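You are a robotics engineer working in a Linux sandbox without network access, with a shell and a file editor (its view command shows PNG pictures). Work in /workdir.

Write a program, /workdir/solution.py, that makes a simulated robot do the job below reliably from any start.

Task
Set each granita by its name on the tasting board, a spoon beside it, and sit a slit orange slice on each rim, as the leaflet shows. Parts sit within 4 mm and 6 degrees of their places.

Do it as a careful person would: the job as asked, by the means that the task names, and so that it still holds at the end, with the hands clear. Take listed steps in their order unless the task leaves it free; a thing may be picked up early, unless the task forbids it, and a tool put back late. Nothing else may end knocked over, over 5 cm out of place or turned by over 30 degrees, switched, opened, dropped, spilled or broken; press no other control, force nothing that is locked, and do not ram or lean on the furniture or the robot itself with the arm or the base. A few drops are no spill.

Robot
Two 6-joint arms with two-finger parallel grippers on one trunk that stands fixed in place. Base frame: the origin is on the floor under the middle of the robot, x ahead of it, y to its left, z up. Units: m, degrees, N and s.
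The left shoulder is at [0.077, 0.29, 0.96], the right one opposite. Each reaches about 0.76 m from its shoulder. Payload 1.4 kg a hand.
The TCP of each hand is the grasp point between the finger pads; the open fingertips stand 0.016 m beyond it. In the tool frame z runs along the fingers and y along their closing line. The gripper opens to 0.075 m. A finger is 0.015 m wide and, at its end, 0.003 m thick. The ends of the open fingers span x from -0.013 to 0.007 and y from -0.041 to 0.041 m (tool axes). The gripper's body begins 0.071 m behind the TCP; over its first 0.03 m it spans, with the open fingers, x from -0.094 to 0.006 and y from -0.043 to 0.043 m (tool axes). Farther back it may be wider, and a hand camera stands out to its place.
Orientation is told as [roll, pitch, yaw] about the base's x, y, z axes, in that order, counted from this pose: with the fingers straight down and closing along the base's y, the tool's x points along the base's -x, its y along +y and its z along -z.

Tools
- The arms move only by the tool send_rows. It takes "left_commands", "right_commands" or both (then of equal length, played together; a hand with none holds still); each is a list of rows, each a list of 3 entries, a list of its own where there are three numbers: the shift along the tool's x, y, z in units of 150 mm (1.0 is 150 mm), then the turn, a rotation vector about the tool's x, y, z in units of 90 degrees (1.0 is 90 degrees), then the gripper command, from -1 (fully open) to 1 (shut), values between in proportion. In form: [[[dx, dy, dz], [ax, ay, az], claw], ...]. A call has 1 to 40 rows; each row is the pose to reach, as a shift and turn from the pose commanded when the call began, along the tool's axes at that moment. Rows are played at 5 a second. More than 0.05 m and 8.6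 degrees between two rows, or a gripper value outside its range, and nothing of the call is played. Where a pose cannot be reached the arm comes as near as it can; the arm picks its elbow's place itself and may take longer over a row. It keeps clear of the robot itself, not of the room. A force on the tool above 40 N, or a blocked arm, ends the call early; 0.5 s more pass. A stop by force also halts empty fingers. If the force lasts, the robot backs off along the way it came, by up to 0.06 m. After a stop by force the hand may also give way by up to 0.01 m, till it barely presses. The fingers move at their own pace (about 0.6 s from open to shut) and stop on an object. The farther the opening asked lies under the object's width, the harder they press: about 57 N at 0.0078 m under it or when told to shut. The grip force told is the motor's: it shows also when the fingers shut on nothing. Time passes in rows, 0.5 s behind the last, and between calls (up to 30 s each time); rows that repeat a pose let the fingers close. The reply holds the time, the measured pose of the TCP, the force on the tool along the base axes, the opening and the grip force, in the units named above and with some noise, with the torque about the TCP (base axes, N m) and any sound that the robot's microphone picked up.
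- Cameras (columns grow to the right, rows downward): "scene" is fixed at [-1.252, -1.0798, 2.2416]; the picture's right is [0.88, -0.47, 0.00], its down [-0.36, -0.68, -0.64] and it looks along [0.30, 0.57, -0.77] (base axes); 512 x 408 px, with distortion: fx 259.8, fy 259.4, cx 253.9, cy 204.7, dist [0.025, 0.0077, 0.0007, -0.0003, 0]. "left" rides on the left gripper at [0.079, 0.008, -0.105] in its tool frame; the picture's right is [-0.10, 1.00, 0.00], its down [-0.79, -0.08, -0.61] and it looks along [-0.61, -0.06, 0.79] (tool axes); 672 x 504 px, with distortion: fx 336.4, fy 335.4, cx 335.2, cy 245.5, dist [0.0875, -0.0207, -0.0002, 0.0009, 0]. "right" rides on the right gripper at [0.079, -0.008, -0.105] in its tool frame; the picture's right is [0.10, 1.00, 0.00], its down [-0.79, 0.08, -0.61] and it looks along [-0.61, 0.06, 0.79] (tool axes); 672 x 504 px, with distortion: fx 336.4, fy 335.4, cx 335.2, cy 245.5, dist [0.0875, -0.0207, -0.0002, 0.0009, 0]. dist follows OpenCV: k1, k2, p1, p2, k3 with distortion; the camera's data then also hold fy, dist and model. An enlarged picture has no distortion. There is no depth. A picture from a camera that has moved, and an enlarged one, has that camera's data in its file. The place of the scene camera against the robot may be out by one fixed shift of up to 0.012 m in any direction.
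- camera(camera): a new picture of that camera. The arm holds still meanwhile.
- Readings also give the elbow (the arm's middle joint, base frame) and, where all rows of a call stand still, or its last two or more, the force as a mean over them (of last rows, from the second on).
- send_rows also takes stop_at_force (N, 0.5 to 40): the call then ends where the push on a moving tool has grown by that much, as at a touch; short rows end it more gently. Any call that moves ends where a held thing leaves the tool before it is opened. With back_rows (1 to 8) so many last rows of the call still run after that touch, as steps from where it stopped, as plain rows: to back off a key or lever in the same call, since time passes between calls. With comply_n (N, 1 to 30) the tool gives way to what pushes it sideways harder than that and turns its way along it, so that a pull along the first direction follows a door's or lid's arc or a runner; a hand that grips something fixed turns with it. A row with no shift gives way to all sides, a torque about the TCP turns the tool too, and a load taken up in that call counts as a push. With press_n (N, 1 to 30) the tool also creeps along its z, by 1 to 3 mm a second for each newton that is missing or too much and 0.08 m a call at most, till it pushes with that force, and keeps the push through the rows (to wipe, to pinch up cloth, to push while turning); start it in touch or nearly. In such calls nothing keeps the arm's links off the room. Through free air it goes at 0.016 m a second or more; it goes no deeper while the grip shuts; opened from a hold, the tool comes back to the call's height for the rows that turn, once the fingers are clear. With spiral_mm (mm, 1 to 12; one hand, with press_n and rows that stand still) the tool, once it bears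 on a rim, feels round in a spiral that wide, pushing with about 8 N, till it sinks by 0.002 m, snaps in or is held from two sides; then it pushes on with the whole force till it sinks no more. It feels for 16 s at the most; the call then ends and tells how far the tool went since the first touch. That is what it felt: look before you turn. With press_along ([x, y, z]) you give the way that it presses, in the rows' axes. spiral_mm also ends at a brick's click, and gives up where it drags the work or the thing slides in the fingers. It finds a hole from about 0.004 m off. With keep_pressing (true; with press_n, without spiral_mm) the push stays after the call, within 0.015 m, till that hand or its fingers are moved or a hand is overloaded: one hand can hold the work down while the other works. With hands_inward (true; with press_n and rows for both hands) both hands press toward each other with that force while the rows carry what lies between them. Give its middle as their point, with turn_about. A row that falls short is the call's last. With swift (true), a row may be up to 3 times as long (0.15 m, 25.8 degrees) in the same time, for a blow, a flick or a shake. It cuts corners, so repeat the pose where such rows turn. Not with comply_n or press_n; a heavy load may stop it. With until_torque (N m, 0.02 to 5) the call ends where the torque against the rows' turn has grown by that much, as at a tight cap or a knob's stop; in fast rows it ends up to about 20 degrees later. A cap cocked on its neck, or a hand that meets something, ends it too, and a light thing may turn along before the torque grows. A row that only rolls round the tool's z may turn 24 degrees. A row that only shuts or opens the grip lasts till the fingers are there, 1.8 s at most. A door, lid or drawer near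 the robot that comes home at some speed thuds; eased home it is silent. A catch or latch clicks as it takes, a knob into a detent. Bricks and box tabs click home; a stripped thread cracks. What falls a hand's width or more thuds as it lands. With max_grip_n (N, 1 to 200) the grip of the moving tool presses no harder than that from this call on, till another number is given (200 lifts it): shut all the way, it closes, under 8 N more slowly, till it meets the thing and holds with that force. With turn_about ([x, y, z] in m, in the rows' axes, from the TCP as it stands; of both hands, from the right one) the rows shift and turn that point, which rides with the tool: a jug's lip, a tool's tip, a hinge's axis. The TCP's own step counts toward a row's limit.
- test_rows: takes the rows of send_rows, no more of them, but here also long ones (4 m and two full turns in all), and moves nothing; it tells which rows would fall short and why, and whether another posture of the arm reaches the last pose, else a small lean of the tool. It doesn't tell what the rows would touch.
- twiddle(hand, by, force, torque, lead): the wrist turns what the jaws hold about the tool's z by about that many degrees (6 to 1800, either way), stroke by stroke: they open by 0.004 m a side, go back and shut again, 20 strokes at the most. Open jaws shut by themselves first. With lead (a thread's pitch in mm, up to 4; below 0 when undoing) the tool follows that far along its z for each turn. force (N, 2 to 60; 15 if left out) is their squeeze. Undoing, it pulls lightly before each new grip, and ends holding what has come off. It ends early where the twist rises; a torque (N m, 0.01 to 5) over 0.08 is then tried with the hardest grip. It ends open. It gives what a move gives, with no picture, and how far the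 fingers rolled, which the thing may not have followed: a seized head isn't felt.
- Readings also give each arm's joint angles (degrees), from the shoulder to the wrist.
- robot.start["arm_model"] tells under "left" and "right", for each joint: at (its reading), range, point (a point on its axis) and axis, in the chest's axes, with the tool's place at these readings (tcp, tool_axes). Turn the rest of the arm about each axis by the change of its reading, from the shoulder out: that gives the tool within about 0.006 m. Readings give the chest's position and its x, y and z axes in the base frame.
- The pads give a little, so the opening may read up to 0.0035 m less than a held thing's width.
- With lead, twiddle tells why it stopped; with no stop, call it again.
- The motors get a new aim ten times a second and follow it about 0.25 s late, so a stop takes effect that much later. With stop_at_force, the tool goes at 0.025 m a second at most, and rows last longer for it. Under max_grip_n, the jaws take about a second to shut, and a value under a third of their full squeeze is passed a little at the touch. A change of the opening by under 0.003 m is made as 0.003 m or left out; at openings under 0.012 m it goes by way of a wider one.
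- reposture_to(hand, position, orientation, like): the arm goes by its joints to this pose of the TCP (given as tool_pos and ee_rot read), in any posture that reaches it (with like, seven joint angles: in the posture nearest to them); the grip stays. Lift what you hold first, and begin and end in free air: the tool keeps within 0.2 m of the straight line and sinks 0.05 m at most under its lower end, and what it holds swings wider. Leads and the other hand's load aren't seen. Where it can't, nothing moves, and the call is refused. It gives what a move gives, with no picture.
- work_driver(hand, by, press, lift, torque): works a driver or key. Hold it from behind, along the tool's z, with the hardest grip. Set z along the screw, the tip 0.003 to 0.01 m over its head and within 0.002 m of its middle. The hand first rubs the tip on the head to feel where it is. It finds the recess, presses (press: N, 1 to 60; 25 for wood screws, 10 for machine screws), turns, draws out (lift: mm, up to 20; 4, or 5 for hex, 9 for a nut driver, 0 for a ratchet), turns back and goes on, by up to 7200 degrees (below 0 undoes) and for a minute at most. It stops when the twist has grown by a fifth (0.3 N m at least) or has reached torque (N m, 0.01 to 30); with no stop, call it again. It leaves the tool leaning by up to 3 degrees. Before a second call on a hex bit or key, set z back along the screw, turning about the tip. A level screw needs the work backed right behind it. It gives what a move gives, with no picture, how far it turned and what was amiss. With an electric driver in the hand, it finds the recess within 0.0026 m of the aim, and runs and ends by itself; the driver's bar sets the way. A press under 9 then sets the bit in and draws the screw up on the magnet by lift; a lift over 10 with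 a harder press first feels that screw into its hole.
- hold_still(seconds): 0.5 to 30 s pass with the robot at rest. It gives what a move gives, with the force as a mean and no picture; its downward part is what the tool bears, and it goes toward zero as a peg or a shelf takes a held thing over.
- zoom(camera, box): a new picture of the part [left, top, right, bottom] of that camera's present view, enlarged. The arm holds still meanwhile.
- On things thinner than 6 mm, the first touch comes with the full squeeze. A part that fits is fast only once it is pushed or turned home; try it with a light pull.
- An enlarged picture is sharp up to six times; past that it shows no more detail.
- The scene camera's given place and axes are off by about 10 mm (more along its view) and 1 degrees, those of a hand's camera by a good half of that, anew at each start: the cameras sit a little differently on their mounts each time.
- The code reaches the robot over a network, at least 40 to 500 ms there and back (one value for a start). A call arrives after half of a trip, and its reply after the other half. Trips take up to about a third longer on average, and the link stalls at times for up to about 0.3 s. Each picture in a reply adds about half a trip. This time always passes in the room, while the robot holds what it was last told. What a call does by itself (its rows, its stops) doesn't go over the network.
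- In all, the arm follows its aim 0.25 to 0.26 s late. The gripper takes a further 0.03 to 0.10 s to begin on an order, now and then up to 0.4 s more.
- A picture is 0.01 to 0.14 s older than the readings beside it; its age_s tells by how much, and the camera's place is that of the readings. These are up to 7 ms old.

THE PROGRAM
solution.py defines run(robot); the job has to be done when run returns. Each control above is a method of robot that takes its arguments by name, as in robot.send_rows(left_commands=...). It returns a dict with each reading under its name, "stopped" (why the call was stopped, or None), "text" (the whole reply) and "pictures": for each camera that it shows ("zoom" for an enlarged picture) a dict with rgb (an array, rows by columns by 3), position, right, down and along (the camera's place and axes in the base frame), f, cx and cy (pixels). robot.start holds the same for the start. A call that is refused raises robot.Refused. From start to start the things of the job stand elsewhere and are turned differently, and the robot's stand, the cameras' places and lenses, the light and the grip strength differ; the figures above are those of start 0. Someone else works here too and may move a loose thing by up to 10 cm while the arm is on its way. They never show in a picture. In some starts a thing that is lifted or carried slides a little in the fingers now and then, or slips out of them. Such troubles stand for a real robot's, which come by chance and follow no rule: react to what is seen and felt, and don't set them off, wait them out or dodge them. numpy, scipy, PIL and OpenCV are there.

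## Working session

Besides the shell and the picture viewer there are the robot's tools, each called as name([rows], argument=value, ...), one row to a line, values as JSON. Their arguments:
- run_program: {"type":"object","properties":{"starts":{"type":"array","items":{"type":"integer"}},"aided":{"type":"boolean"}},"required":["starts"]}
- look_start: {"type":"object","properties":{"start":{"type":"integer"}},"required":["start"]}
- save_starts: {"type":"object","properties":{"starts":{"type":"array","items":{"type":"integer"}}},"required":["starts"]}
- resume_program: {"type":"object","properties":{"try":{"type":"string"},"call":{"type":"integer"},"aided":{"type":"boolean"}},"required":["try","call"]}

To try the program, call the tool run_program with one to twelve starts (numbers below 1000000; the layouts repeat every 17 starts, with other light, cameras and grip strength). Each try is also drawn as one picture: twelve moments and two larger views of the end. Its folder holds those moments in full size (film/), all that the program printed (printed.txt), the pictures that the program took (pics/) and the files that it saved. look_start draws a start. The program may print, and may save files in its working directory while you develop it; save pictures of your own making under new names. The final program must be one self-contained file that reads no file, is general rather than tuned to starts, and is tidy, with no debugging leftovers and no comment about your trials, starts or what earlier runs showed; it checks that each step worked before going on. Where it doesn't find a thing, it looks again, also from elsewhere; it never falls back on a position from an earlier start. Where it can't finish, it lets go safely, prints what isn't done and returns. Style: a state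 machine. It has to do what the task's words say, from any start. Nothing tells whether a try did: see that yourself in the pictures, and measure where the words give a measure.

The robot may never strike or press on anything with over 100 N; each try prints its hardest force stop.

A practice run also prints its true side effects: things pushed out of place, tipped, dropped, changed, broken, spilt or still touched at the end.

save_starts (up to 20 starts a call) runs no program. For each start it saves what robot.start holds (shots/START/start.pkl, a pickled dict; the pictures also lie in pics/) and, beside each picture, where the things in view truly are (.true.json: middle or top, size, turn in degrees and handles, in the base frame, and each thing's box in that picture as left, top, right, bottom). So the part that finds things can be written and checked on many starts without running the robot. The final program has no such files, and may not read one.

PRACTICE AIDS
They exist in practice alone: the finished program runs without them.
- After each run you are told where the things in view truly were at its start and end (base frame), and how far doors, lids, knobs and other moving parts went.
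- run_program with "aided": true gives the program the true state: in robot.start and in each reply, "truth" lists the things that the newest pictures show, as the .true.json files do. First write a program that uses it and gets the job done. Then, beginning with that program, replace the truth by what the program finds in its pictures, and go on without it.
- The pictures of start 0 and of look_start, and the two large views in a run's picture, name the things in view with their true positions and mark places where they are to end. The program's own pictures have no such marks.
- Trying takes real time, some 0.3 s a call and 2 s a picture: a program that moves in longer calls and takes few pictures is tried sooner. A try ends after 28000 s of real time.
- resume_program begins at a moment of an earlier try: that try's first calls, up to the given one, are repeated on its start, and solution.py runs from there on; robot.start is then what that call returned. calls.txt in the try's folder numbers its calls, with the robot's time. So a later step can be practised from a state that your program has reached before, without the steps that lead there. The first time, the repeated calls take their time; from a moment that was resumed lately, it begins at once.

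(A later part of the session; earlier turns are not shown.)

```bash
cd /workdir && cat src/80_cell.py
```

```text
# ---------------------------------------------------------------- looking round the table

# How far a thing may seem to be from where it is known to be, by what the arms' calibration leaves (mm, degrees).
STRAY = collections.defaultdict(lambda: np.repeat([2.5, 0.3], 3), spoon=np.repeat([1.6, 0.25], 3),
                                board=np.repeat([3.5, 0.5], 3), slice=[0.1, 0.1, 1.6, 0.25, 0.25, 0.25])
# The share of its outline that is found if a thing is there, and the scores that make a find possible and sure.
MATCH = {"spoon": 0.5, "glass": 0.48, "slice": 0.42, "rail": 0.5, "rest": 0.5, "board": 0.55}
LIKELY = {"glass": (0.28, 0.4), "rail": (0.4, 0.53), "rest": (0.4, 0.5), "spoon": (0.33, 0.48), "slice": (0.3, 0.55)}
COUNT = {"glass": 4, "rail": 1, "rest": 1, "spoon": 4, "slice": 4}


class Cell:
    """The two arms and what is known of the table."""

    def __init__(self, robot):
        self.arms = [Arm(robot, hand) for hand in SIDE]
        self.arms[0].partner, self.arms[1].partner = self.arms[::-1]
        self.lenses = {arm: robot.start["pictures"][arm.hand] for arm in self.arms}
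        self.board, self.things, self.arm = None, [], None
        self.chance = np.random.default_rng(0)

    def every(self, kind):
        return [thing for thing in self.things if thing.kind == kind]

    def lacks(self, kind):
        return len(self.every(kind)) < COUNT[kind]

    def perch(self, pose):
        """The rail or glass on which a slice in some pose hangs, or None."""
        return next((thing for thing in self.every("glass") + self.every("rail")
                     if pose[2, 1] > 0.7 and distance(pose[:3, 3], [thing], 0) < 8), None)

    def obstacles(self, *but):
        fixed = [Thing("robot", np.eye(4)), self.board, Thing("backdrop", self.board.pose)]
        return fixed + [thing for thing in self.things if thing not in but]

    def nearer_arm(self, point):
        return min(self.arms, key=lambda arm: np.linalg.norm(point - shoulder(arm.hand)) - 0.04 * (arm is self.arm))

    def go(self, arm, q, room=22, but=None, **carrying):
        arm.sweep(route(arm, q, self.obstacles(but) + limbs(arm.partner), room, **carrying), 26 if carrying else 36)
        arm.trim = np.eye(4)

    def park(self, arm):
        if np.abs(arm.joints() - parked(arm)).max() > 5:
            self.go(arm, parked(arm))
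        if arm.shaken:
            arm.reposture(parked(arm))

    def travel(self, arm, *goal, **carrying):
        """Make an arm the working one and take it to a posture, once the other one is out of the way."""
        self.park(arm.partner)
        self.arm = arm
        self.go(arm, *goal, **carrying)

    def look(self, points=None, arm=None):
        """A view from where a hand is, enlarged on some points if they are given."""
        arm, box = arm or self.arm, None
        if points is not None:
            whole, rays = self.lenses[arm], carry(inv(arm.tool() @ arm.mount), points)
            size = np.array(whole["rgb"].shape[1::-1])
            uv = np.clip(lens(whole, rays), 0, size)
            half = size / 2 * max(1 / 6, whole["f"] * MM / rays[:, 2].mean() / 5.5, *(np.ptp(uv, axis=0) + 50) / size)
            if half[0] < 0.36 * size[0]:
                centre = np.clip((uv.min(axis=0) + uv.max(axis=0)) / 2, half, size - half)
                box = np.r_[centre - half, centre + half].astype(int).tolist()
        view = View(arm, arm.picture(box)).mask_robot()
        return view.mask([carry(self.arm.tool(), piece) for piece in hand_pieces(self.arm.width) if arm is not self.arm])

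    def look_at(self, thing, *more, arm=None):
        """An enlarged view of a thing, without what stands in front of it."""
        view = self.look(np.vstack([carry(one.pose, hull(one.kind)) for one in (thing, *more)]), arm)
        eye, middle = view.camera()[:3, 3], thing.middle()
        return view.mask([carry(other.pose, hull(other.kind)) for other in self.every("glass") + self.every("slice")
                          if np.linalg.norm(other.middle() - eye) < np.linalg.norm(middle - eye)
                          and distance(middle, [other], 0) > 15 and other not in more])

    def face(self, arm, point, *wishes, **limits):
        """Bring an arm's camera to bear on a point; False if it cannot."""
        q = viewpoint(arm, point, self.obstacles(), *wishes, **limits)
        if q is not None:
            self.travel(arm, q)
        return q is not None

    def post_watch(self, point, axis, elevation):
        """Have the idle arm look at a point along a level axis, well clear of the working one; False if it cannot."""
        headings = bearing(axis) + np.array([0, 180]) + self.chance.uniform(-10, 10)
        q = viewpoint(self.arm.partner, point, self.obstacles() + limbs(self.arm), 0.36, elevation, headings,
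                      room=50, squints=(0, 25, -25))
        if q is not None:
            self.go(self.arm.partner, q, 35)
        return q is not None

    def anchor(self, thing, view):
        """Trim a view and its arm's pose by where the view shows a thing, if it shows enough of it."""
        if thing is self.board:
            view.mask([carry(glass.pose, hull("glass")) for glass in self.every("glass")])
        pose, fit = locate(EDGES[thing.kind], thing.pose, [view], STRAY[thing.kind])
        if fit.seen > (0.1 if thing is self.board else 0.22):
            if fit.match < MATCH[thing.kind] - 0.15:
                raise Setback(f"the {thing.kind} is not where it was seen")
            view.trim = view.arm.trim = thing.pose @ inv(pose) @ view.trim

    def close_ups(self, arm, things, reach, sides):
        """Enlarged views of some things from those sides (elevation, heading) that the arm gets to.

        The views are trimmed by the glass or board that the first thing is on.
        """
        middle, perch = things[0].middle(), things[0].kind == "slice" and self.perch(things[0].pose)
        on_glass = perch in self.every("glass")
        for side in sides:
            if self.face(arm, middle, reach, *side):
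                if not on_glass and (np.abs(carry(inv(self.board.pose), middle)) < BOARD_CORNERS[2] * MM + UP).all():
                    self.anchor(self.board, self.look())
                view = self.look_at(*things)
                if on_glass:
                    self.anchor(perch, view)
                yield view

    def inspect(self, thing, arm=None):
        """Measure a thing's pose from close by and two sides; False if it is not there."""
        arm, views = arm or self.nearer_arm(thing.middle()), []
        ahead = bearing(thing.middle() - shoulder(arm.hand))
        angles = [(58, ahead + 22), (32, ahead - 22)] if thing.kind == "glass" else [(65, ahead + 30), (45, ahead - 30)]
        if thing.kind == "slice" and not lies_flat(thing):
            angles = [(high, ahead + wrap(2 * (bearing(thing.pose[:3, axis]) - ahead)) / 2) for high, axis in ((65, 0), (35, 2))]
        angles.append((self.chance.uniform(40, 70), ahead + self.chance.uniform(-45, 45)))
        for view in self.close_ups(arm, [thing], 0.23, angles):
            views.append(view)
            if len(views) > 1:
                pose, fit = locate_at_rest(thing, views)
                if fit.match > MATCH[thing.kind] and fit.seen > 0.3:
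                    if thing.kind == "slice" and self.perch(pose) in self.every("rail"):
                        pose[2, 3] += np.clip(TABLE + on_rail(0)[2, 3] - pose[2, 3], -0.004, 0.004)
                    thing.pose, thing.flavour = pose, thing.flavour and (flavour_at(pose, views) or thing.flavour)
                    return True
        return False

    def find_board(self, lift):
        """Sweep the room with each hand's camera, then look at the board from many postures to calibrate."""
        views = {arm: [] for arm in self.arms}
        for arm in self.arms:
            arm.reposture(parked(arm))
        for self.arm in self.arms:
            for swing in (20, -10, -35):
                self.arm.sweep(np.linspace(self.arm.joints(), [SIDE[self.arm.hand] * swing, 15, 66 - lift, 78, 0, 0], 8), 36)
                views[self.arm].append(self.look().mask_robot(14))
            self.arm.sweep(np.linspace(self.arm.joints(), parked(self.arm), 8), 36)
        sweeps = sum(views.values(), [])
        rough = spot_board(sweeps)
        if rough is None:
            raise Setback("the tasting board was not found")
        self.board = Thing("board", rough)
        for arm in self.arms:
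            s, ahead = SIDE[arm.hand], bearing(rough[:3, 1])
            for x, y, reach, elevation, heading, roll in (
                    (30, 0, 0.42, 50, -20, 15), (140, 0, 0.3, 50, 0, 0), (140, -30, 0.32, 28, 5, 0),
                    (20, -20, 0.3, 35, -25, 0), (-60, -30, 0.32, 35, -20, 0), (60, -30, 0.3, 40, 15, -25),
                    (80, -90, 0.3, 70, None, -80), (80, -90, 0.3, 70, None, 80)):
                if self.face(arm, carry(rough, [-s * x * MM, y * MM, 0]), reach, elevation,
                             None if heading is None else ahead + s * heading, s * roll, floor=SKYLINE + 0.015):
                    views[arm].append(self.look())
            fit_mount(arm, views[arm])
        close = [view for pair in itertools.zip_longest(*views.values()) for view in pair if view and view not in sweeps]
        self.board.pose, matched = calibrate(self.arms, close, rough)
        if any(sum(view.arm is arm for view in matched) < 5 for arm in self.arms):
            raise Setback("the arms could not be calibrated on the board")
        for arm in self.arms:
            arm.jaws(0.016)
        return matched

    def scan(self, jitter):
        """Views of the table round the board, shifted by up to jitter mm."""
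        views = []
        for arm in sorted(self.arms, key=lambda arm: arm is not self.arm):
            for x, y in ((100, -20), (-150, -170), (0, -190), (200, -200), (380, -170), (460, -30), (380, 160)):
                dx, dy, de = self.chance.uniform(-jitter, jitter, 3)
                spot = carry(self.board.pose, [(dx - SIDE[arm.hand] * x) * MM, (y + dy) * MM, 0])
                if self.face(arm, spot, 0.32, 68 + de / 5, floor=SKYLINE + 0.015):
                    views.append(self.look())
        return views

    def look_round(self, spot):
        """Views of one spot from three sides."""
        arm = self.nearer_arm(spot)
        ahead = bearing(spot - shoulder(arm.hand)) + self.chance.uniform(-10, 10)
        return [self.look() for turn, elevation in ((35, 58), (0, 75), (-35, 58))
                if self.face(arm, spot, 0.27, elevation, ahead + turn, floor=SKYLINE + 0.015)]

    def board_has_moved(self, views):
        """Check the board's pose in some views, and follow it if it has been moved."""
        def fitted(guess, spread):
            return locate(board_edges, guess, witnesses(views, guess[:3, 3]), spread)

        rough = spot_board(views) if fitted(self.board.pose, STRAY["board"])[1].match < MATCH["board"] else None
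        if rough is not None:
            self.board.pose = fitted(rough, [5, 5, 0.01, 0.01, 0.01, 1])[0]
        return rough is not None

    def admit(self, finds):
        """Add finds to the things known while any of their kind is lacking; doubtful ones get a closer look."""
        doubts = 0
        for score, thing in finds:
            possible, sure = LIKELY[thing.kind]
            known = self.every(thing.kind)
            if not self.lacks(thing.kind) or score < possible or doubts > 3:
                break
            if any(same(thing, other) for other in known) or thing.kind == "glass" and not thing.flavour:
                continue
            doubts += score < sure
            self.things.append(thing)
            if score < sure and (not self.inspect(thing) or any(same(thing, other) for other in known)):
                self.things.remove(thing)

    def identify(self, views):
        """Find whatever of the job's things is not known, in some views and in more of the spoon rest."""
        centre = carry(self.board.pose, [0, -0.2, 0])
        for kind, radius in (("glass", 0.75), ("rail", 0.45), ("rest", 0.45), ("spoon", 0.6)):
            if self.lacks(kind):
                if kind == "spoon":
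                    views = views + [view for rest in self.every("rest") for view in self.look_round(rest.middle())]
                self.admit(discover(kind, views, self.obstacles(), centre, radius))
        for support in self.every("rail") + self.every("glass"):
            if self.lacks("slice"):
                self.admit(slices_on(support, views))
        if self.lacks("slice"):
            self.admit(discover_slices(views, self.obstacles()))


def parked(arm):
    return np.array([SIDE[arm.hand] * 30, -20, 100, 75, 0, 0])


def lies_flat(thing):
    return abs(thing.pose[2, 2]) > 0.7


def same(thing, other):
    return np.linalg.norm(thing.middle() - other.middle()) < 0.012 or bool(thing.flavour) and thing.flavour == other.flavour
```

```bash
cd /workdir && cat src/30_view.py src/40_shapes.py
```

```text
# ---------------------------------------------------------------- pictures

def sample(image, uv):
    """Bilinear values of an image at pixel positions of any array shape."""
    flat = np.asarray(uv, np.float32).reshape(-1, 2)
    padded = np.zeros((len(flat) // 1000 + 1) * 2000, np.float32).reshape(-1, 2)
    padded[:len(flat)] = flat
    values = cv2.remap(image, padded.reshape(-1, 1000, 2), None, cv2.INTER_LINEAR,
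                       borderMode=cv2.BORDER_REPLICATE)
    return values.reshape((-1,) + image.shape[2:])[:len(flat)].reshape(uv.shape[:-1] + image.shape[2:])


def lens(picture, rays):
    """Pixels of points given in the camera's frame; far outside the picture if out of sight."""
    depth = np.maximum(rays[..., 2], 1e-4)
    x, y = rays[..., 0] / depth, rays[..., 1] / depth
    if "dist" in picture:
        k1, k2, p1, p2, k3 = picture["dist"]
        r2 = np.minimum(x * x + y * y, 2.0)
        x, y = np.clip(x, -3, 3), np.clip(y, -3, 3)
        k = 1 + r2 * (k1 + r2 * (k2 + r2 * k3))
        x, y = (x * k + 2 * p1 * x * y + p2 * (r2 + 2 * x * x),
                y * k + p1 * (r2 + 2 * y * y) + 2 * p2 * x * y)
    return np.clip(np.stack([picture["cx"] + picture["f"] * x,
                             picture["cy"] + picture.get("fy", picture["f"]) * y], -1), -9e3, 9e3)


BLUR = {"edge": (0.6, 0.3), "outer": (0.6, 0.3), "hand": (0.6, 0.3), "wood": (2.5, 1.5), "lip": (0.7, 0.3), "peel": (0.9, 0.35)}


class View:
    """A hand camera's picture, with the arm's state at that moment."""

    def __init__(self, arm, picture):
        self.arm, self.picture = arm, picture
        self.read, self.lag, self.trim, self.width = arm.read.copy(), arm.lag(), arm.trim, arm.width
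        self.rgb = cv2.GaussianBlur(picture["rgb"].astype(np.float32), (0, 0), 0.7)
        self.free = np.zeros(self.rgb.shape[:2], np.uint8)
        self.free[4:-4, 4:-4] = 1
        self.slope = None

    def mask(self, pieces, margin=4):
        """Leave out of account what some convex pieces, given as points of the room, cover."""
        hidden, eye = np.zeros_like(self.free), inv(self.camera())
        for piece in pieces:
            rays = carry(eye, piece)
            if (rays[:, 2] > 0.01).any():
                cv2.fillConvexPoly(hidden, cv2.convexHull(lens(self.picture, rays[rays[:, 2] > 0.01]).astype(np.int32)), 1)
        self.free &= 1 - cv2.dilate(hidden, np.ones((2 * margin + 1,) * 2))
        return self

    def mask_robot(self, margin=4):
        self.free[4:-4, 4:-4] = 1
        tool = self.camera() @ inv(self.arm.mount)
        return self.mask([carry(tool, piece) for piece in hand_pieces(self.width)] + [BEAM_TOP], margin)

    def peel(self):
        return peel_likeness(self.rgb)

    def grain(self):
        return grain(cv2.GaussianBlur(self.rgb, (0, 0), 0.7))

    def camera(self, error=0.0):
        arm = self.arm
        return self.trim @ arm.base @ forward(arm.hand, arm.true_joints(self.read, self.lag) + error) @ arm.mount

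    def shows(self, rays):
        return (sample(self.free, lens(self.picture, rays)) > 0) & (rays[..., 2] > 0.02)

    def at(self, points, image=None):
        """The picture's values at points of the room, and which of them it shows."""
        rays = carry(inv(self.camera()), points)
        return sample(self.rgb if image is None else image, lens(self.picture, rays)), self.shows(rays)

    def across(self, kind, uv, normal, reach, scale):
        """Strength of an edge of this kind along each normal, where 1 is just about telling."""
        pad = 6 + int(2 * scale)
        spots = uv[:, None] + np.arange(-reach - pad, reach + pad + 1)[:, None] * normal[:, None]
        if kind == "hand":
            return np.abs(np.sum(sample(self.slope, spots) * normal[:, None], axis=2))[:, pad:-pad] / 0.15
        along = normal[:, None, ::-1] * [-1.5, 1.5]
        rgb = sample(self.rgb, np.array([spots - along, spots, spots + along])).mean(axis=0)
        smooth = ndimage.gaussian_filter1d
        if kind == "wood":
            strength = -smooth(yellowness(rgb), 1.8, 1, order=1) / 0.015
        elif kind == "peel":
            strength = -smooth(orangeness(rgb), 1.2, 1, order=1) / 0.025
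        else:
            strength = np.linalg.norm(smooth(np.sqrt(rgb + 5), 0.7, 1, order=1), axis=2) / 0.15
        if kind == "outer":
            strength = 3 * np.tanh(strength / 3) + 0.02 * strength
            beyond = np.max([np.roll(strength, -k, axis=1) for k in range(4, pad + 1)], axis=0)
            peaks = (strength > np.roll(strength, 1, axis=1)) & (strength >= np.roll(strength, -1, axis=1))
            strength = strength * ndimage.maximum_filter1d(peaks / np.maximum(1, 0.5 + beyond), 3, axis=1)
        if kind == "lip":
            half = max(1.3, 0.85 * scale)
            strength = np.sqrt(np.prod([ndimage.shift(strength, (0, s), order=1) for s in (half, -half)], axis=0))
            strength = smooth(strength, 0.4 * half, 1)
        return strength[:, pad:-pad]


def yellowness(rgb):
    return (rgb[..., 1] - rgb[..., 2]) / (rgb[..., 1] + rgb[..., 2] + 12)


def orangeness(rgb):
    return (rgb[..., 0] - rgb[..., 2]) / (rgb[..., 0] + rgb[..., 2] + 12)


def floor_grid(x, y, z, step):
    """Points of a level grid; rows run along y and columns along x."""
    xs, ys = np.meshgrid(np.arange(*x, step), np.arange(*y, step))
    return np.dstack([xs, ys, np.full_like(xs, z)])


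def summits(score, apart, least):
    """Cells of a map's local maxima above a level, highest first."""
    cells = np.argwhere((score == ndimage.maximum_filter(score, 2 * apart + 1)) & (score > least))
    return sorted(map(tuple, cells), key=lambda cell: -score[cell])


def strokes(corners, step):
    """Short strokes (pairs of points, m) spaced along a polyline that is given in mm."""
    corners = np.array(corners, float)
    along = np.r_[0, np.cumsum(np.linalg.norm(np.diff(corners, axis=0), axis=1))]
    count = max(1, round(along[-1] / step))
    at = (np.arange(count)[:, None] + [0.5, 0.52]) * along[-1] / count
    return np.stack([np.interp(at, along, c) for c in corners.T], -1) * MM


def circle(radius, z, count=48, centre=(0, 0), span=(0, 360)):
    """Strokes along a level circle that is given in mm, anticlockwise."""
    a = np.radians(span[0] + (np.arange(count)[:, None] + [0.5, 0.52]) * (span[1] - span[0]) / count)
    return np.stack([centre[0] + radius * np.cos(a), centre[1] + radius * np.sin(a), z + 0 * a], -1) * MM


def rectangle(x, y, z):
    return strokes([(-x, -y, z), (x, -y, z), (x, y, z), (-x, y, z), (-x, -y, z)], 4)


def edge_peaks(strength, reach, count=4):
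    """The strongest peaks in profiles across an outline: offsets in pixels and weights up to 1."""
    before, here, after = strength[:, :-2], strength[:, 1:-1], strength[:, 2:]
    middle = here.shape[1] // 2
    peak = (here > before) & (here >= after) & (np.abs(np.arange(here.shape[1]) - middle) <= reach[:, None])
    offset = np.arange(here.shape[1]) - middle + 0.5 * (after - before) / np.maximum(2 * here - before - after, 1e-6)
    height = np.where(peak, np.maximum(here, 0), 0)
    best = np.argsort(-height, axis=1)[:, :count]
    height = np.take_along_axis(height, best, 1)
    weight = height ** 2 / (height ** 2 + 1) * (0.6 + 0.4 * height / (height[:, :1] + 1e-9))
    return np.where(height > 0, np.take_along_axis(offset, best, 1), 1e3), weight


def agree(J, offsets, weights, blur, x, scatter, tries):
    """The change of x that lays most strokes on a peak, annealed from several random starts."""
    changes = np.random.default_rng(0).normal(size=(tries, len(x))) * scatter
    changes[0] = 0
    widest = max(1.0, 0.5 * scatter * np.median(np.linalg.norm(J, axis=1) / blur))
    for width in list(np.geomspace(widest, 1.0, 7)) + [1.0, 1.0]:
        sigma = width * blur
        miss = offsets - (changes @ J.T)[:, :, None]
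        likely = weights / (1 + (miss / sigma[:, None]) ** 2 / 4) ** 2
        pick = likely.argmax(axis=2)[:, :, None]
        miss, likely = np.take_along_axis(miss, pick, 2)[..., 0], np.take_along_axis(likely, pick, 2)[..., 0]
        weighted = (0.5 * likely / sigma ** 2)[:, None, :] * J.T
        knowledge = weighted @ J + np.eye(len(x))
        changes += np.linalg.solve(knowledge, weighted @ miss[..., None] - (x + changes)[..., None])[..., 0]
    best = np.argmax(likely.sum(axis=1) - 0.5 * np.sum((x + changes) ** 2, axis=1))
    return changes[best], knowledge[best], likely[best], miss[best]


Fit = collections.namedtuple("Fit", "x covariance match seen")


def snap(shape, place, views, spread, start=None, scatters=(1.0, 0.25, 0.0), tries=24):
    """Fit a shape's outline to the edges in pictures.

    place(x, view) is the shape's pose in a camera's frame, spread the uncertainty of x (values
    or a matrix root), and shape(eye) gives (kind of edge, strokes) pairs as seen from a point.
    The result tells how well the visible strokes match, and what share of them is visible.
    """
    root = np.diag(spread) if np.ndim(spread) == 1 else spread
    x = np.zeros(root.shape[1]) if start is None else np.linalg.lstsq(root, start, rcond=None)[0]
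    for scatter in scatters:
        parts, total = [], 0
        for view in views:
            T = place(root @ x, view)
            nudged = np.array([place(root @ (x + 0.01 * e), view) for e in np.eye(len(x))])
            for kind, lines in shape(inv(T)[:3, 3]):
                total += len(lines)
                lines = lines[view.shows(carry(T, lines[:, 0]))]
                if not len(lines):
                    continue
                uv = lens(view.picture, carry(T, lines))
                normal = unit(uv[:, 1] - uv[:, 0])[:, ::-1] * [-1, 1]
                moved = lens(view.picture, lines[:, 0] @ nudged[:, :3, :3].transpose(0, 2, 1) + nudged[:, None, :3, 3])
                J = np.sum((moved - uv[:, 0]) * normal, axis=2).T / 0.01
                reach = np.minimum(2.5 * scatter * np.linalg.norm(J, axis=1), 70) + 4
                scale = view.picture["f"] * MM / carry(T, lines[:, 0])[:, 2]
                strength = view.across(kind, uv[:, 0], normal, int(reach.max()) + 1, scale.mean())
                parts.append((J, *edge_peaks(strength, reach), np.hypot(BLUR[kind][0], BLUR[kind][1] * scale)))
        if sum(len(part[0]) for part in parts) < 8:
            return Fit(root @ x, root @ root.T, 0.0, 0.0)
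        change, knowledge, likely, _ = agree(*map(np.concatenate, zip(*parts)), x, scatter, tries if scatter else 1)
        x = x + change
    return Fit(root @ x, root @ np.linalg.solve(knowledge, root.T), likely.mean(), len(likely) / total)


# ---------------------------------------------------------------- shapes, in mm

TABLE = 0.75
BOARD_TOP = TABLE + 0.018
BEAM_TOP = floor_grid((-0.11, 0.18), (-0.435, 0.44), 0.867, 0.029).reshape(-1, 3)
FINGER_FACE, FINGER_END, END_WIDTH = 6.3, 14, 10.8    # the fingers' side toward the camera, and their flat end
FINGER_BACK = [(FINGER_FACE, y, z) for y, z in ((3.06, 11.8), (5.05, 0.5), (7.44, -12.9), (15.46, -32), (24.8, -54.6))]
FINGER_EDGE = [(-8.9, -0.1, 8.9), (-14.8, -0.14, 2.75), (-26.85, 0.5, -11.1), (-49.8, 2.12, -36.1)]
FINGER_TIP = [(FINGER_FACE, 1.4, FINGER_END), (FINGER_FACE, 2.3, FINGER_END)]


def hand_pieces(width):
    """Convex pieces of the gripper, as the hand's own camera sees it."""
    tip = FINGER_TIP + FINGER_BACK[:3] + FINGER_EDGE + [(FINGER_FACE - x, 0, FINGER_END) for x in (0, END_WIDTH)]
    root = FINGER_BACK[2:] + FINGER_EDGE[2:] + [(FINGER_FACE, 0, -13), (FINGER_FACE, 30, -67), (-80, 2, -68)]
    pieces = [(np.array(part) * MM + [0, width / 2, 0]) * [1, side, 1] for part in (tip, root) for side in (1, -1)]
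    return pieces + [np.array([(10, y, z) for y in (-50, 0, 50) for z in (-59, -85)]) * MM]


def open_fingers(eye):
    one = np.vstack([strokes(FINGER_BACK, 2), strokes(FINGER_EDGE, 3), strokes(FINGER_TIP, 0.3)]) + [0, OPEN / 2, 0]
    return [("hand", np.vstack([one, one * [1, -1, 1]]))]


PITCH, HOLLOW = 116, 4
RECESS, RECESS_RADIUS = (-198, 18), 29
SLOT, SLOT_SIZE = (-142, 0), (29, 126.8)
BOARD_CORNERS = np.array([(-245, -75, 0), (245, -75, 0), (245, 75, 0), (-245, 75, 0)])


def board_sides(eye):
    """The board's upper edges, and for each whether the side below it faces the eye."""
    for a, b in zip(BOARD_CORNERS, np.roll(BOARD_CORNERS, -1, axis=0)):
        yield strokes([a, b], 9), np.cross(b - a, UP) @ (eye / MM - a) > 0


def board_outline(eye):
    return [("wood", np.vstack([edge - facing * 0.018 * UP for edge, facing in board_sides(eye)]))]


def hollow_rims():
    """Strokes round the recesses and slots, anticlockwise."""
    lines, (w, h) = [], np.array(SLOT_SIZE) / 2
    for k in range(4):
        x, y = SLOT[0] + k * PITCH, SLOT[1]
        lines.append(circle(RECESS_RADIUS, 0, 24, (RECESS[0] + k * PITCH, RECESS[1])))
        for s in (1, -1):
            lines += [strokes([(x + s * w, y - s * (h - 7), 0), (x + s * w, y + s * (h - 7), 0)], 12),
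                      strokes([(x + s * 9, y + s * h, 0), (x - s * 9, y + s * h, 0)], 6)]
    return np.vstack(lines)


def board_edges(eye):
    rims = hollow_rims()
    inward = unit(np.cross(UP, rims[:, 1] - rims[:, 0]))
    walls = np.sum(inward * unit(eye - rims[:, 0]), axis=1) > 0.3
    lines = [rims[walls], rims[walls] - HOLLOW * MM * UP, rims[~walls][::2]]
    for edge, facing in board_sides(eye):
        lines += [edge] + [edge[::2] - 0.018 * UP] * int(facing)
    return [("edge", np.vstack(lines))]


# The spoon lies on z = 0 with its bowl toward +x: place, half width and height of its edge.
SPOON = np.array([(-59.3, 0, 1.5), (-57.5, 3.8, 1.9), (-53, 5.2, 2), (-45, 4.9, 3.1), (-30, 3.8, 4.7), (-15, 2.6, 6.1),
                  (0, 1.8, 7.2), (10, 1.8, 7.3), (17, 1.9, 5.6), (21, 3.6, 4.1), (25, 8.4, 4.3), (31, 11.7, 5.3),
                  (38, 12.3, 6.7), (46, 11, 7.2), (53, 8.1, 7.2), (57.5, 4, 7.2), (58.9, 0, 7.4)])


def spoon_edges(eye):
    return [("edge", strokes(np.vstack([SPOON * [1, -1, 1], SPOON[-2::-1]]), 2.5))]


def rounded(lines, radius, eye):
    """The silhouette, to the right as the eye sees it, of a tube round some strokes."""
    return lines + radius * MM * unit(np.cross(lines[:, 1:] - lines[:, :1], eye - lines))


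def unhidden(lines, eye, radius, low, high):
    """The strokes that an upright cylinder round the origin does not hide."""
    sight = lines[:, :1] / MM + unit(eye - lines[:, :1]) * np.arange(10, 120, 6)[:, None]
    inside = (np.hypot(sight[..., 0], sight[..., 1]) < radius) & (sight[..., 2] > low) & (sight[..., 2] < high)
    return lines[~inside.any(axis=1)]


RIM_RADIUS, RIM_HEIGHT, FOOT_RADIUS = 37, 86, 28


def glass_edges(eye):
    """The lip, and the silhouettes of bowl, stem and foot."""
    towards, far = bearing(eye), np.hypot(*eye[:2]) / MM + 1
    half = np.degrees(np.arccos(min(1, (31 + 0.08 * eye[2] / MM) / far)))
    bowl, base = [], [circle(FOOT_RADIUS, 1, 48)]
    if half > 50:
        span = (towards - half, towards + half - 360 * (eye[2] < 0.036))
        bowl.append(rounded(circle(28.4, 41.9, 18, span=span), 6, eye))
        for side in (1, -1):
            bowl.append(carry(rz(towards + side * half), strokes([(34.5, 0, 44), (37.5, 0, 83)][::side], 3.5)))
            base.append(carry(rz(towards + side * 88), strokes([(7, 0, 12), (7, 0, 32)][::side], 2)))
    return [("lip", unhidden(circle(RIM_RADIUS, RIM_HEIGHT - 1, 64), eye, 21, 70, 102)),
            ("outer", np.vstack(bowl + [unhidden(np.vstack(base), eye, 35, 38, 86)]))]


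def slot_pose(k):
    return shift((SLOT[0] + k * PITCH) * MM, SLOT[1] * MM, (1.4 - HOLLOW) * MM) @ rz(90)


def recess_pose(k):
    return shift((RECESS[0] + k * PITCH) * MM, RECESS[1] * MM, -HOLLOW * MM)


# A slice's z is its normal and its slit opens toward -y.
SLICE_RADIUS, SLIT_END = 16, 3
ON_RIM = shift(-(RIM_RADIUS - 0.4) * MM, 0, (RIM_HEIGHT - SLIT_END) * MM) @ rx(90)


def on_rail(along):
    return shift(along * MM, 0, (34 - SLIT_END) * MM) @ rz(90) @ rx(90)


def slice_edges(eye):
    """The peel's silhouette, and the slit if a face is turned to the eye."""
    lines = circle(SLICE_RADIUS - 1.2, 0, 48, span=(-72, 252))
    lines = rounded(lines if eye[2] > 0 else lines[:, ::-1], 1, eye)
    lines[..., 2] += 0.15 * MM * np.sign(lines[:, :1, 2])
    if abs(unit(eye)[2]) > 0.7:
        half = np.array([(-3.7, -15.3, 0), (-1.6, -10.5, 0), (-1.6, SLIT_END, 0)])
        slit = strokes(np.vstack([half, half[::-1] * [-1, 1, 1]]), 1.8)
        lines = np.vstack([lines, slit if eye[2] > 0 else slit[:, ::-1]])
    return [("peel", lines)]


def rail_edges(eye):
    return [("edge", np.vstack([rectangle(75, 22, 4), strokes([(-70, 0, 34), (70, 0, 34)], 6)]))]


def rest_edges(eye):
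    ends = [strokes([(x, -50, 5), (x, 50, 5)], 4) for x in (-85, 85)]
    return [("edge", np.vstack(ends + [strokes([(-80, y, 14), (80, y, 14)], 6) for y in (-51, -41, 28, 51)]))]


EDGES = {"spoon": spoon_edges, "glass": glass_edges, "slice": slice_edges, "rail": rail_edges, "rest": rest_edges,
         "board": board_edges}
```

```bash
cd /workdir && cat src/70_space.py src/75_plan.py
```

```text
# ---------------------------------------------------------------- free space

# A solid is (low corner, high corner) in mm: a box if these are x, y, z, a ring or disc if they are radius, z.
SOLIDS = {
    "spoon": [((-59, -5, 0), (-25, 5, 6)), ((-25, -3, 3), (22, 3, 8.5)), ((22, -12.3, 0), (59, 12.3, 8))],
    "glass": [((35.4, 70), (37.8, 86)), ((-9, 37), (36.3, 69)), ((-9, 69), (25, 78)), ((-9, 78), (20, 90)),
              ((-9, 78), (18.5, 96)), ((-9, 78), (16, 102)), ((-9, 78), (11, 107)), ((-9, 0), (8, 40)), ((-9, 0), (28, 4))],
    "slice": [((-9, -1.5), (16, 1.5))],
    "garnish": [((-9, -7), (20, 7))],
    "rail": [((-75, -22, 0), (75, 22, 4)), ((-70, -1, 0), (70, 1, 34))],
    "rest": [((-85, -52, 0), (85, 52, 5)), ((-80, 28, 0), (80, 51, 14)), ((-80, -51, 0), (80, -41, 14))],
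    "board": [((-245, -75, -18), (245, 75, -4)), ((-245, 63, -4), (245, 75, 0)), ((-245, -75, -4), (245, -63, 0))]
    + [((-243.5 + k * PITCH, -75, -4), (min(245, -156.5 + k * PITCH), 75, 0)) for k in range(5)],
    "backdrop": [((-260, 110 + z / 5, z), (260, 300, z + 70)) for z in range(-20, 200, 70)] + [((-900, 300, 0), (900, 900, 900))],
    "robot": [((-120, -435, 0), (172, 435, 867)), ((-120, -80, 0), (60, 80, 1700)),
              ((0, 245, 0), (115, 355, 1000)), ((0, -355, 0), (115, -245, 1000))],
    "hand": [((-30, -15, -15), (7, 15, 15)), ((-75, -35, -62), (7, 35, -15)), ((-100, -56, -104), (12, 56, -60)),
             ((-94, -50, -216), (6, 50, -104)), ((0, -26, -148), (102, 26, -96))],
    "forearm": [((-295, -50, -110), (50, 50, 50))],
    "upper arm": [((-55, -50, -290), (55, 50, 50))],
}
SKYLINE = TABLE + 0.125   # nothing that stands on the table is taller


@functools.cache
def hull(kind):
    """Points on a kind of thing that span its solids."""
    return np.vstack([np.array(list(itertools.product(*zip(low, high)))) * MM if len(low) == 3 else
                      np.vstack([circle(high[0], z, 14)[:, 0] for z in (low[1], high[1])]) for low, high in SOLIDS[kind]])


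def distance(points, things, floor=TABLE):
    """Distance in mm from each point to the table or the nearest of the things."""
    flat = points.reshape(-1, 3)
    least = (flat[:, 2] - floor) / MM
    for thing in things:
        size = np.linalg.norm(hull(thing.kind), axis=1).max()
        near = np.flatnonzero(np.sum((flat - thing.pose[:3, 3]) ** 2, axis=1) < (size + 0.075) ** 2)
        local = carry(inv(thing.pose), flat[near]) / MM
        if len(SOLIDS[thing.kind][0][0]) == 2:
            local = np.c_[np.hypot(local[:, 0], local[:, 1]), local[:, 2]]
        for low, high in SOLIDS[thing.kind] * bool(len(near)):
            out = np.maximum(low - local, local - high)
            least[near] = np.minimum(least[near], np.linalg.norm(np.maximum(out, 0), axis=1) + np.minimum(out.max(axis=1), 0))
    return least.reshape(points.shape[:-1])


def hand_balls(width):
    """Balls (x, y, z, radius in mm) that cover the hand, with more room the farther from the fingertips."""
    balls = []
    for z in (12.5, 8, 2, -5, -13, -23, -35, -48, -63):
        r = np.interp(-z, [-14, 0, 13, 32, 63], [1.4, 2.5, 3.7, 7.5, 13])
        for x in np.linspace(FINGER_FACE - r, FINGER_FACE - END_WIDTH + 0.9 * (z - FINGER_END) + r, 4 + (z < 0)):
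            balls += [(x, side * (width / MM / 2 + r), z, r + max(0, -z - 13) * 0.08) for side in (1, -1)]
    balls += [(x, y, -82, 22) for x in (-10, -44, -78) for y in (-34, 0, 34)]
    balls += [(-44, 0, -120, 40), (-44, 0, -166, 50), (76, 0, -122, 26), (42, 0, -130, 14), (12, 0, -130, 14)]
    return np.array(balls)


def clearance(arm, q, width, things, load=None):
    """Least room in mm that hand, arm and load (points in tool axes) have in each posture."""
    balls = hand_balls(width)
    if load is not None:
        balls = np.vstack([balls, np.c_[load / MM, np.zeros(len(load))]])
    elbow, end = (link[:, None, :3, 3] for link in links(arm.hand, q)[:2])
    forearm = elbow + (end - elbow) * np.linspace(0, 1, 4)[:, None]
    points = np.concatenate([carry(arm.tool(q), balls[:, :3] * MM), forearm], axis=1)
    return (distance(points, things) - np.r_[balls[:, 3], 55, 45, 45, 50]).min(axis=1)


def limbs(arm):
    """An arm as things that are in the other's way."""
    elbow, end, _, tool = links(arm.hand, arm.joints())
    return [Thing("upper arm", elbow), Thing("forearm", end), Thing("hand", tool)]


def line_of_sight(arm, q, point, things, beyond):
    """Least room in mm round the camera's line to a point, from so far off that point."""
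    eyes = (arm.tool(q) @ arm.mount)[:, :3, 3]
    return distance(np.linspace(point + beyond * unit(eyes - point), eyes, 22), things, 0).min(axis=0)


def strain(arm, q):
    """How awkward postures are: near the joints' ends, nearly stretched or with the wrist twisted."""
    spare = arm.spare(q)
    cost = np.sum(np.maximum(0, 1 - spare / [15, 15, 25, 14, 18, 14]) ** 2 * [3, 3, 8, 3, 3, 3], axis=-1)
    cost += np.sum((q[..., 4:] / 150) ** 2, axis=-1)
    return np.where(spare.min(axis=-1) > 1.5, cost + 3 * np.maximum(0, 4 - spare.min(axis=-1)), np.inf)


def stations(arm, q, level=False):
    """A posture, and others that are raised from it and drawn back toward the shoulder, the lowest first."""
    T = arm.tool(q)
    back = unit((shoulder(arm.hand) - T[:3, 3]) * [1, 1, 0])
    rise, pull = np.array([(15, 0), (15, 70), (35, 10), (35, 70), (35, 130), (35, 190), (80, 25), (80, 90), (130, 45), (130, 110)]).T * MM
    raised = arm.solve(move(rise[:, None] * UP + pull[:, None] * back) @ T)
    raised = np.vstack([raised] + [q - [0, lift, -0.5 * lift, 0.3 * lift, 0, 0] for lift in (12, 25) if not level])
    return [q] + list(raised[strain(arm, raised) < 12])


def route(arm, goal, things, room, load=None, level=False):
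    """Postures that lead to a goal posture with so much room; level keeps a load upright.

    A loaded hand takes the shortest way. An empty one keeps over the skyline where it can.
    """
    def leg(a, b):
        return arm.line(arm.tool(a), arm.tool(b)) if level else np.linspace(a, b, int(length(a, b) / 12) + 2)[1:]

    def length(a, b):
        return np.linalg.norm((a - b) * [10, 9, 6, 4, 3, 2])

    def keeps(values, wanted, gone, slope):
        ramps = np.minimum(values[0] + slope * gone, values[-1] + slope * (gone[-1] - gone))
        return (values >= np.minimum(wanted, ramps - 1.5)).all()

    def ways(detours):
        for first, second in pairs:
            direct = leg(first, second)
            for via in stations(arm, direct[len(direct) // 2], level)[1:] if detours else [second]:
                yield np.vstack([start, leg(start, first), leg(first, via), leg(via, second), leg(second, goal)])

    start = arm.joints()
    pairs = sorted(itertools.product(stations(arm, start, level), stations(arm, goal, level)),
                   key=lambda pair: 1.2 * length(start, pair[0]) + length(*pair) + 1.2 * length(pair[1], goal))
    for high, detours, wanted in [(load is None, False, room), (False, False, room), (False, False, room / 2),
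                                  (False, True, room), (False, True, room / 3)]:
        for knots in ways(detours):
            tips = arm.tool(knots)[:, :3, 3] / MM
            gone = np.r_[0, np.cumsum(np.linalg.norm(np.diff(tips, axis=0), axis=1))]
            if (keeps(arm.spare(knots).min(axis=1), 2, gone, 0) and np.abs(np.diff(knots, axis=0)).max() < 25
                    and keeps(tips[:, 2], high * SKYLINE / MM, gone, 0.5)
                    and keeps(clearance(arm, knots, arm.width, things, load), wanted, gone, 0.15)):
                return knots[1:]
    raise Setback(f"the {arm.hand} arm has no free way")


def viewpoint(arm, at, things, reach=0.26, elevation=60, heading=None, roll=None, floor=TABLE, room=24, squints=(0,)):
    """The posture for seeing a point clear of the fingers that is nearest to the wishes given, or None.

    Several headings may be given, if they serve equally well. Squints put the point to the picture's side.
    """
    headings, elevations, rolls, scales, squints = combinations(
        range(-165, 166, 15), range(15, 91, 7), range(-110, 111, 22), (0.85, 1, 1.2, 1.5, 1.9), squints)
    tools = (move(at) @ rz(headings) @ ry(elevations - 90) @ rz(rolls) @ shift(0, 0, reach * scales)
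             @ rx(squints) @ ry(17) @ DOWN @ move(-arm.mount[:3, 3]))
    q = arm.solve(tools)
    cost = np.abs(elevations - elevation) / 10 + 6 * np.abs(np.log(scales)) + np.abs(q - arm.joints()).max(axis=1) / 120
    cost += (np.abs(q[:, 4]) + np.abs(squints)) / 100 + (np.abs(rolls) / 100 if roll is None else np.abs(rolls - roll) / 15)
    cost += 2 * strain(arm, q) + (0 if heading is None else np.abs(wrap(headings[:, None] - heading)).min(axis=1) / 15)
    order = np.argsort(cost)[:min(600, np.isfinite(cost).sum())]
    for k in range(0, len(order), 50):
        batch = q[order[k:k + 50]]
        balls = hand_balls(arm.width) * MM
        lowest = (carry(arm.tool(batch), balls[:, :3])[..., 2] - balls[:, 3]).min(axis=1)
        free = (lowest > floor) & (clearance(arm, batch, arm.width, things) > room)
        free &= line_of_sight(arm, batch, at, things, 0.065) > 10
        if free.any():
            return batch[free][0]
    return None


# ---------------------------------------------------------------- choosing grips and the order of work

# Poses are those of the tool in a thing's frame, turns are the thing's symmetries, opening is the fingers' gap
# beside it, lift is how far it is raised and approach from how far the fingers come; force and weight are in N.
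Grips = collections.namedtuple("Grips", "poses costs turns opening lift approach force weight")


def fingertip(tilt):
    """The tool tilted toward +x, with the lower corner of its fingertips at the origin."""
    return ry(-tilt) @ DOWN @ shift((np.interp(tilt, [-10, 10], [END_WIDTH, 0]) - FINGER_FACE) * MM, 0, -FINGER_END * MM)


def spoon_grips():
    """Across the handle's arch, from either end."""
    along, heading, tilt, lean, depth = combinations((-32, -20, -8), (0, 180), range(-30, 61, 6), (-10, 0, 10), (5.5, 4))
    poses = shift(along * MM, 0, 0.006) @ rz(heading) @ rx(lean) @ shift(0, 0, -depth * MM) @ fingertip(tilt)
    costs = ((along + 5) / 16) ** 2 + np.abs(lean) / 5 + np.maximum(0, tilt - 40) / 15 + np.maximum(0, 20 - tilt) / 40
    return Grips(poses, costs + 1.5 * (5.5 - depth), np.eye(4)[None], 0.016, 0.02, 0.02, 25, 0.1)


def glass_grips():
    """A pinch on the wall at either side, between the rim and the granita."""
    side, tilt = combinations((1, -1), range(10, 71, 5))
    ahead, depth = np.interp(tilt, [15, 35, 50, 60, 70], [-6, -2.5, 1.5, 5, 9]), np.interp(tilt, [45, 60, 70], [14, 12, 10])
    poses = (shift(0, side * (RIM_RADIUS - 1) * MM, RIM_HEIGHT * MM) @ rx(-4 * side)
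             @ shift(ahead * MM, 0, -depth * MM) @ fingertip(tilt))
    costs = np.interp(tilt, [10, 35, 55, 60, 65, 70], [1.2, 0, 1, 1.8, 4, 9])
    return Grips(poses, costs, rz(np.arange(0, 360, 8)), 0.014, 0.026, 0.03, 30, 1.8)


def slice_grips():
    """By the faces above the slit, since a grip across the peel would crush it."""
    tilt = np.arange(-20.0, 69, 4)
    poses = rx(-90) @ shift(-0.002, 0, 0.006) @ fingertip(tilt)
    return Grips(poses, np.abs(tilt - 25) / 30, ry(np.array([0, 180])), 0.012, 0.033, 0.03, 6, 0.0)


def rim_pushes():
    """Open fingers astride a glass's wall, with their ends square against a slice that is at its place."""
    tilt = np.arange(35.0, 76, 5)
    depth, slant = np.interp(tilt, [45, 50, 75], [10, 9.5, 4.4]), np.radians(tilt)
    front = np.minimum(depth / np.tan(slant), END_WIDTH * np.cos(slant))
    poses = shift((1.5 - RIM_RADIUS) * MM, -(front + 4.5) * MM, (RIM_HEIGHT - depth) * MM) @ rz(90) @ fingertip(tilt)
    return Grips(poses, np.abs(tilt - 45) / 15, np.eye(4)[None], 0.015, 0.0, 0.03, 0, 0.0)


PUSHES, RUN_UP = rim_pushes(), 12    # a push begins so many degrees of the rim behind the slice
GRIPS = {"spoon": spoon_grips(), "glass": glass_grips(), "slice": slice_grips()}


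def backed_off(tools, by):
    """Tool poses moved as nearly upward as the fingers can go without crossing what is between them."""
    closing = tools[..., :3, 1]
    return move(by * unit(UP - closing * closing[..., 2:])) @ tools


def grip_costs(arm, grips, poses, things):
    """What each grip (rows) costs with a thing in each of some poses (columns)."""
    tools = poses[None] @ grips.poses[:, None]
    q = arm.solve(np.array([tools, backed_off(tools, grips.approach), shift(0, 0, grips.lift) @ tools]))
    costs = strain(arm, q).max(axis=0)
    room = np.where(np.isfinite(costs), 99.0, -9.0)
    for level in q:
        left = room > -2
        room[left] = np.minimum(room[left], clearance(arm, level[left], grips.opening, things))
    left = room > -2
    costs = np.where(left, costs + 3 * np.exp(-room / 2), np.inf)
    costs[left] += 2.5 * (line_of_sight(arm, q[1][left], tools[left][:, :3, 3], things, 0.025) < 1)
    return costs + grips.costs[:, None] / 2


class Place(Thing):
    """Where a thing can rest on a support.

    Swings are angles round the support at which it may be set down instead, if the support is then turned.
    """

    def __init__(self, kind, support, local, flavour=None, swings=(0,)):
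        self.kind, self.support, self.local, self.flavour, self.swings = kind, support, local, flavour, np.array(swings)

    @property
    def pose(self):
        return self.support.pose @ self.local

    def ends(self):
        """The poses in which a thing may be set down, and what each costs."""
        turns = GRIPS[self.kind].turns
        poses = (self.support.pose @ rz(self.swings) @ self.local)[:, None] @ turns
        return poses.reshape(-1, 4, 4), np.repeat(3 * (self.swings != 0) + self.swings / 15, len(turns))

    def blockers(self, things):
        points = carry(self.support.pose @ rz(self.swings) @ self.local, np.vstack([hull(self.kind), hull(self.kind) / 2]))
        return [thing for thing in things if thing.kind == self.kind and distance(points, [thing], 0).min() < 4]

    def costs(self, arm, things):
        poses, extra = self.ends()
        return (grip_costs(arm, GRIPS[self.kind], poses, things) + extra).min(axis=1)


def spot_of(thing):
    return Place(thing.kind, Thing("table", np.eye(4)), thing.pose)


REGRIP = 7.0    # what it costs to set a thing down on the way
LATER = 60.0    # what it costs to leave a thing for which there is no way as yet


def next_move(arms, loose, places, berths, things, whim):
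    """The thing to move, the place to take it to and the arm to do it, or None.

    The place is a berth if the thing cannot get to its own in one grip. The choice looks ahead, so that
    the rest can be placed too. Whim gives a random cost to each grip of a thing that has given trouble.
    """
    stops = places + berths

    def table(place, but):
        return np.array([place.costs(arm, [thing for thing in things if thing not in but]) for arm in arms])

    blockers = [stop.blockers(things) for stop in stops]
    ends = np.array([table(stop, but) for stop, but in zip(stops, blockers)])
    now = np.array([(table(spot_of(thing), [thing]) + whim(thing) + ends).min(axis=2) for thing in loose])
    later = np.array([(table(spot_of(thing), loose) + ends).min(axis=(1, 2)) for thing in loose])
    now[np.array([[but not in ([], [thing]) for but in blockers] for thing in loose])] = np.inf
    hops = np.array([(end + ends).min(axis=(1, 2)) + REGRIP for end in ends])
    misfit = np.array([[0 if thing.flavour == place.flavour else np.inf for place in places] for thing in loose])

    def onward(filled):
        """Cost from each stop to each place, by way of stops that are free."""
        free = np.array([not but and not stop.blockers(filled) for stop, but in zip(stops, blockers)])
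        return csgraph.shortest_path(np.where(free[:, None], hops, np.inf))[:, :len(places)]

    first, options = now[..., None] + onward([])[:, None], []
    for k, place in enumerate(places):
        rest = np.minimum((later[..., None] + onward([place])).min(axis=1) + misfit, LATER)
        for i, thing in enumerate(loose):
            others = np.delete(np.delete(rest, i, axis=0), k, axis=1)
            stop, arm = np.unravel_index(first[i, ..., k].argmin(), now.shape[1:])
            total = first[i, stop, arm, k] + misfit[i, k] + others[optimize.linear_sum_assignment(others)].sum()
            options.append((total, thing, stops[stop], arms[arm]))
    best = min(options, key=lambda option: option[0])
    return best[1:] if np.isfinite(best[0]) else None
```

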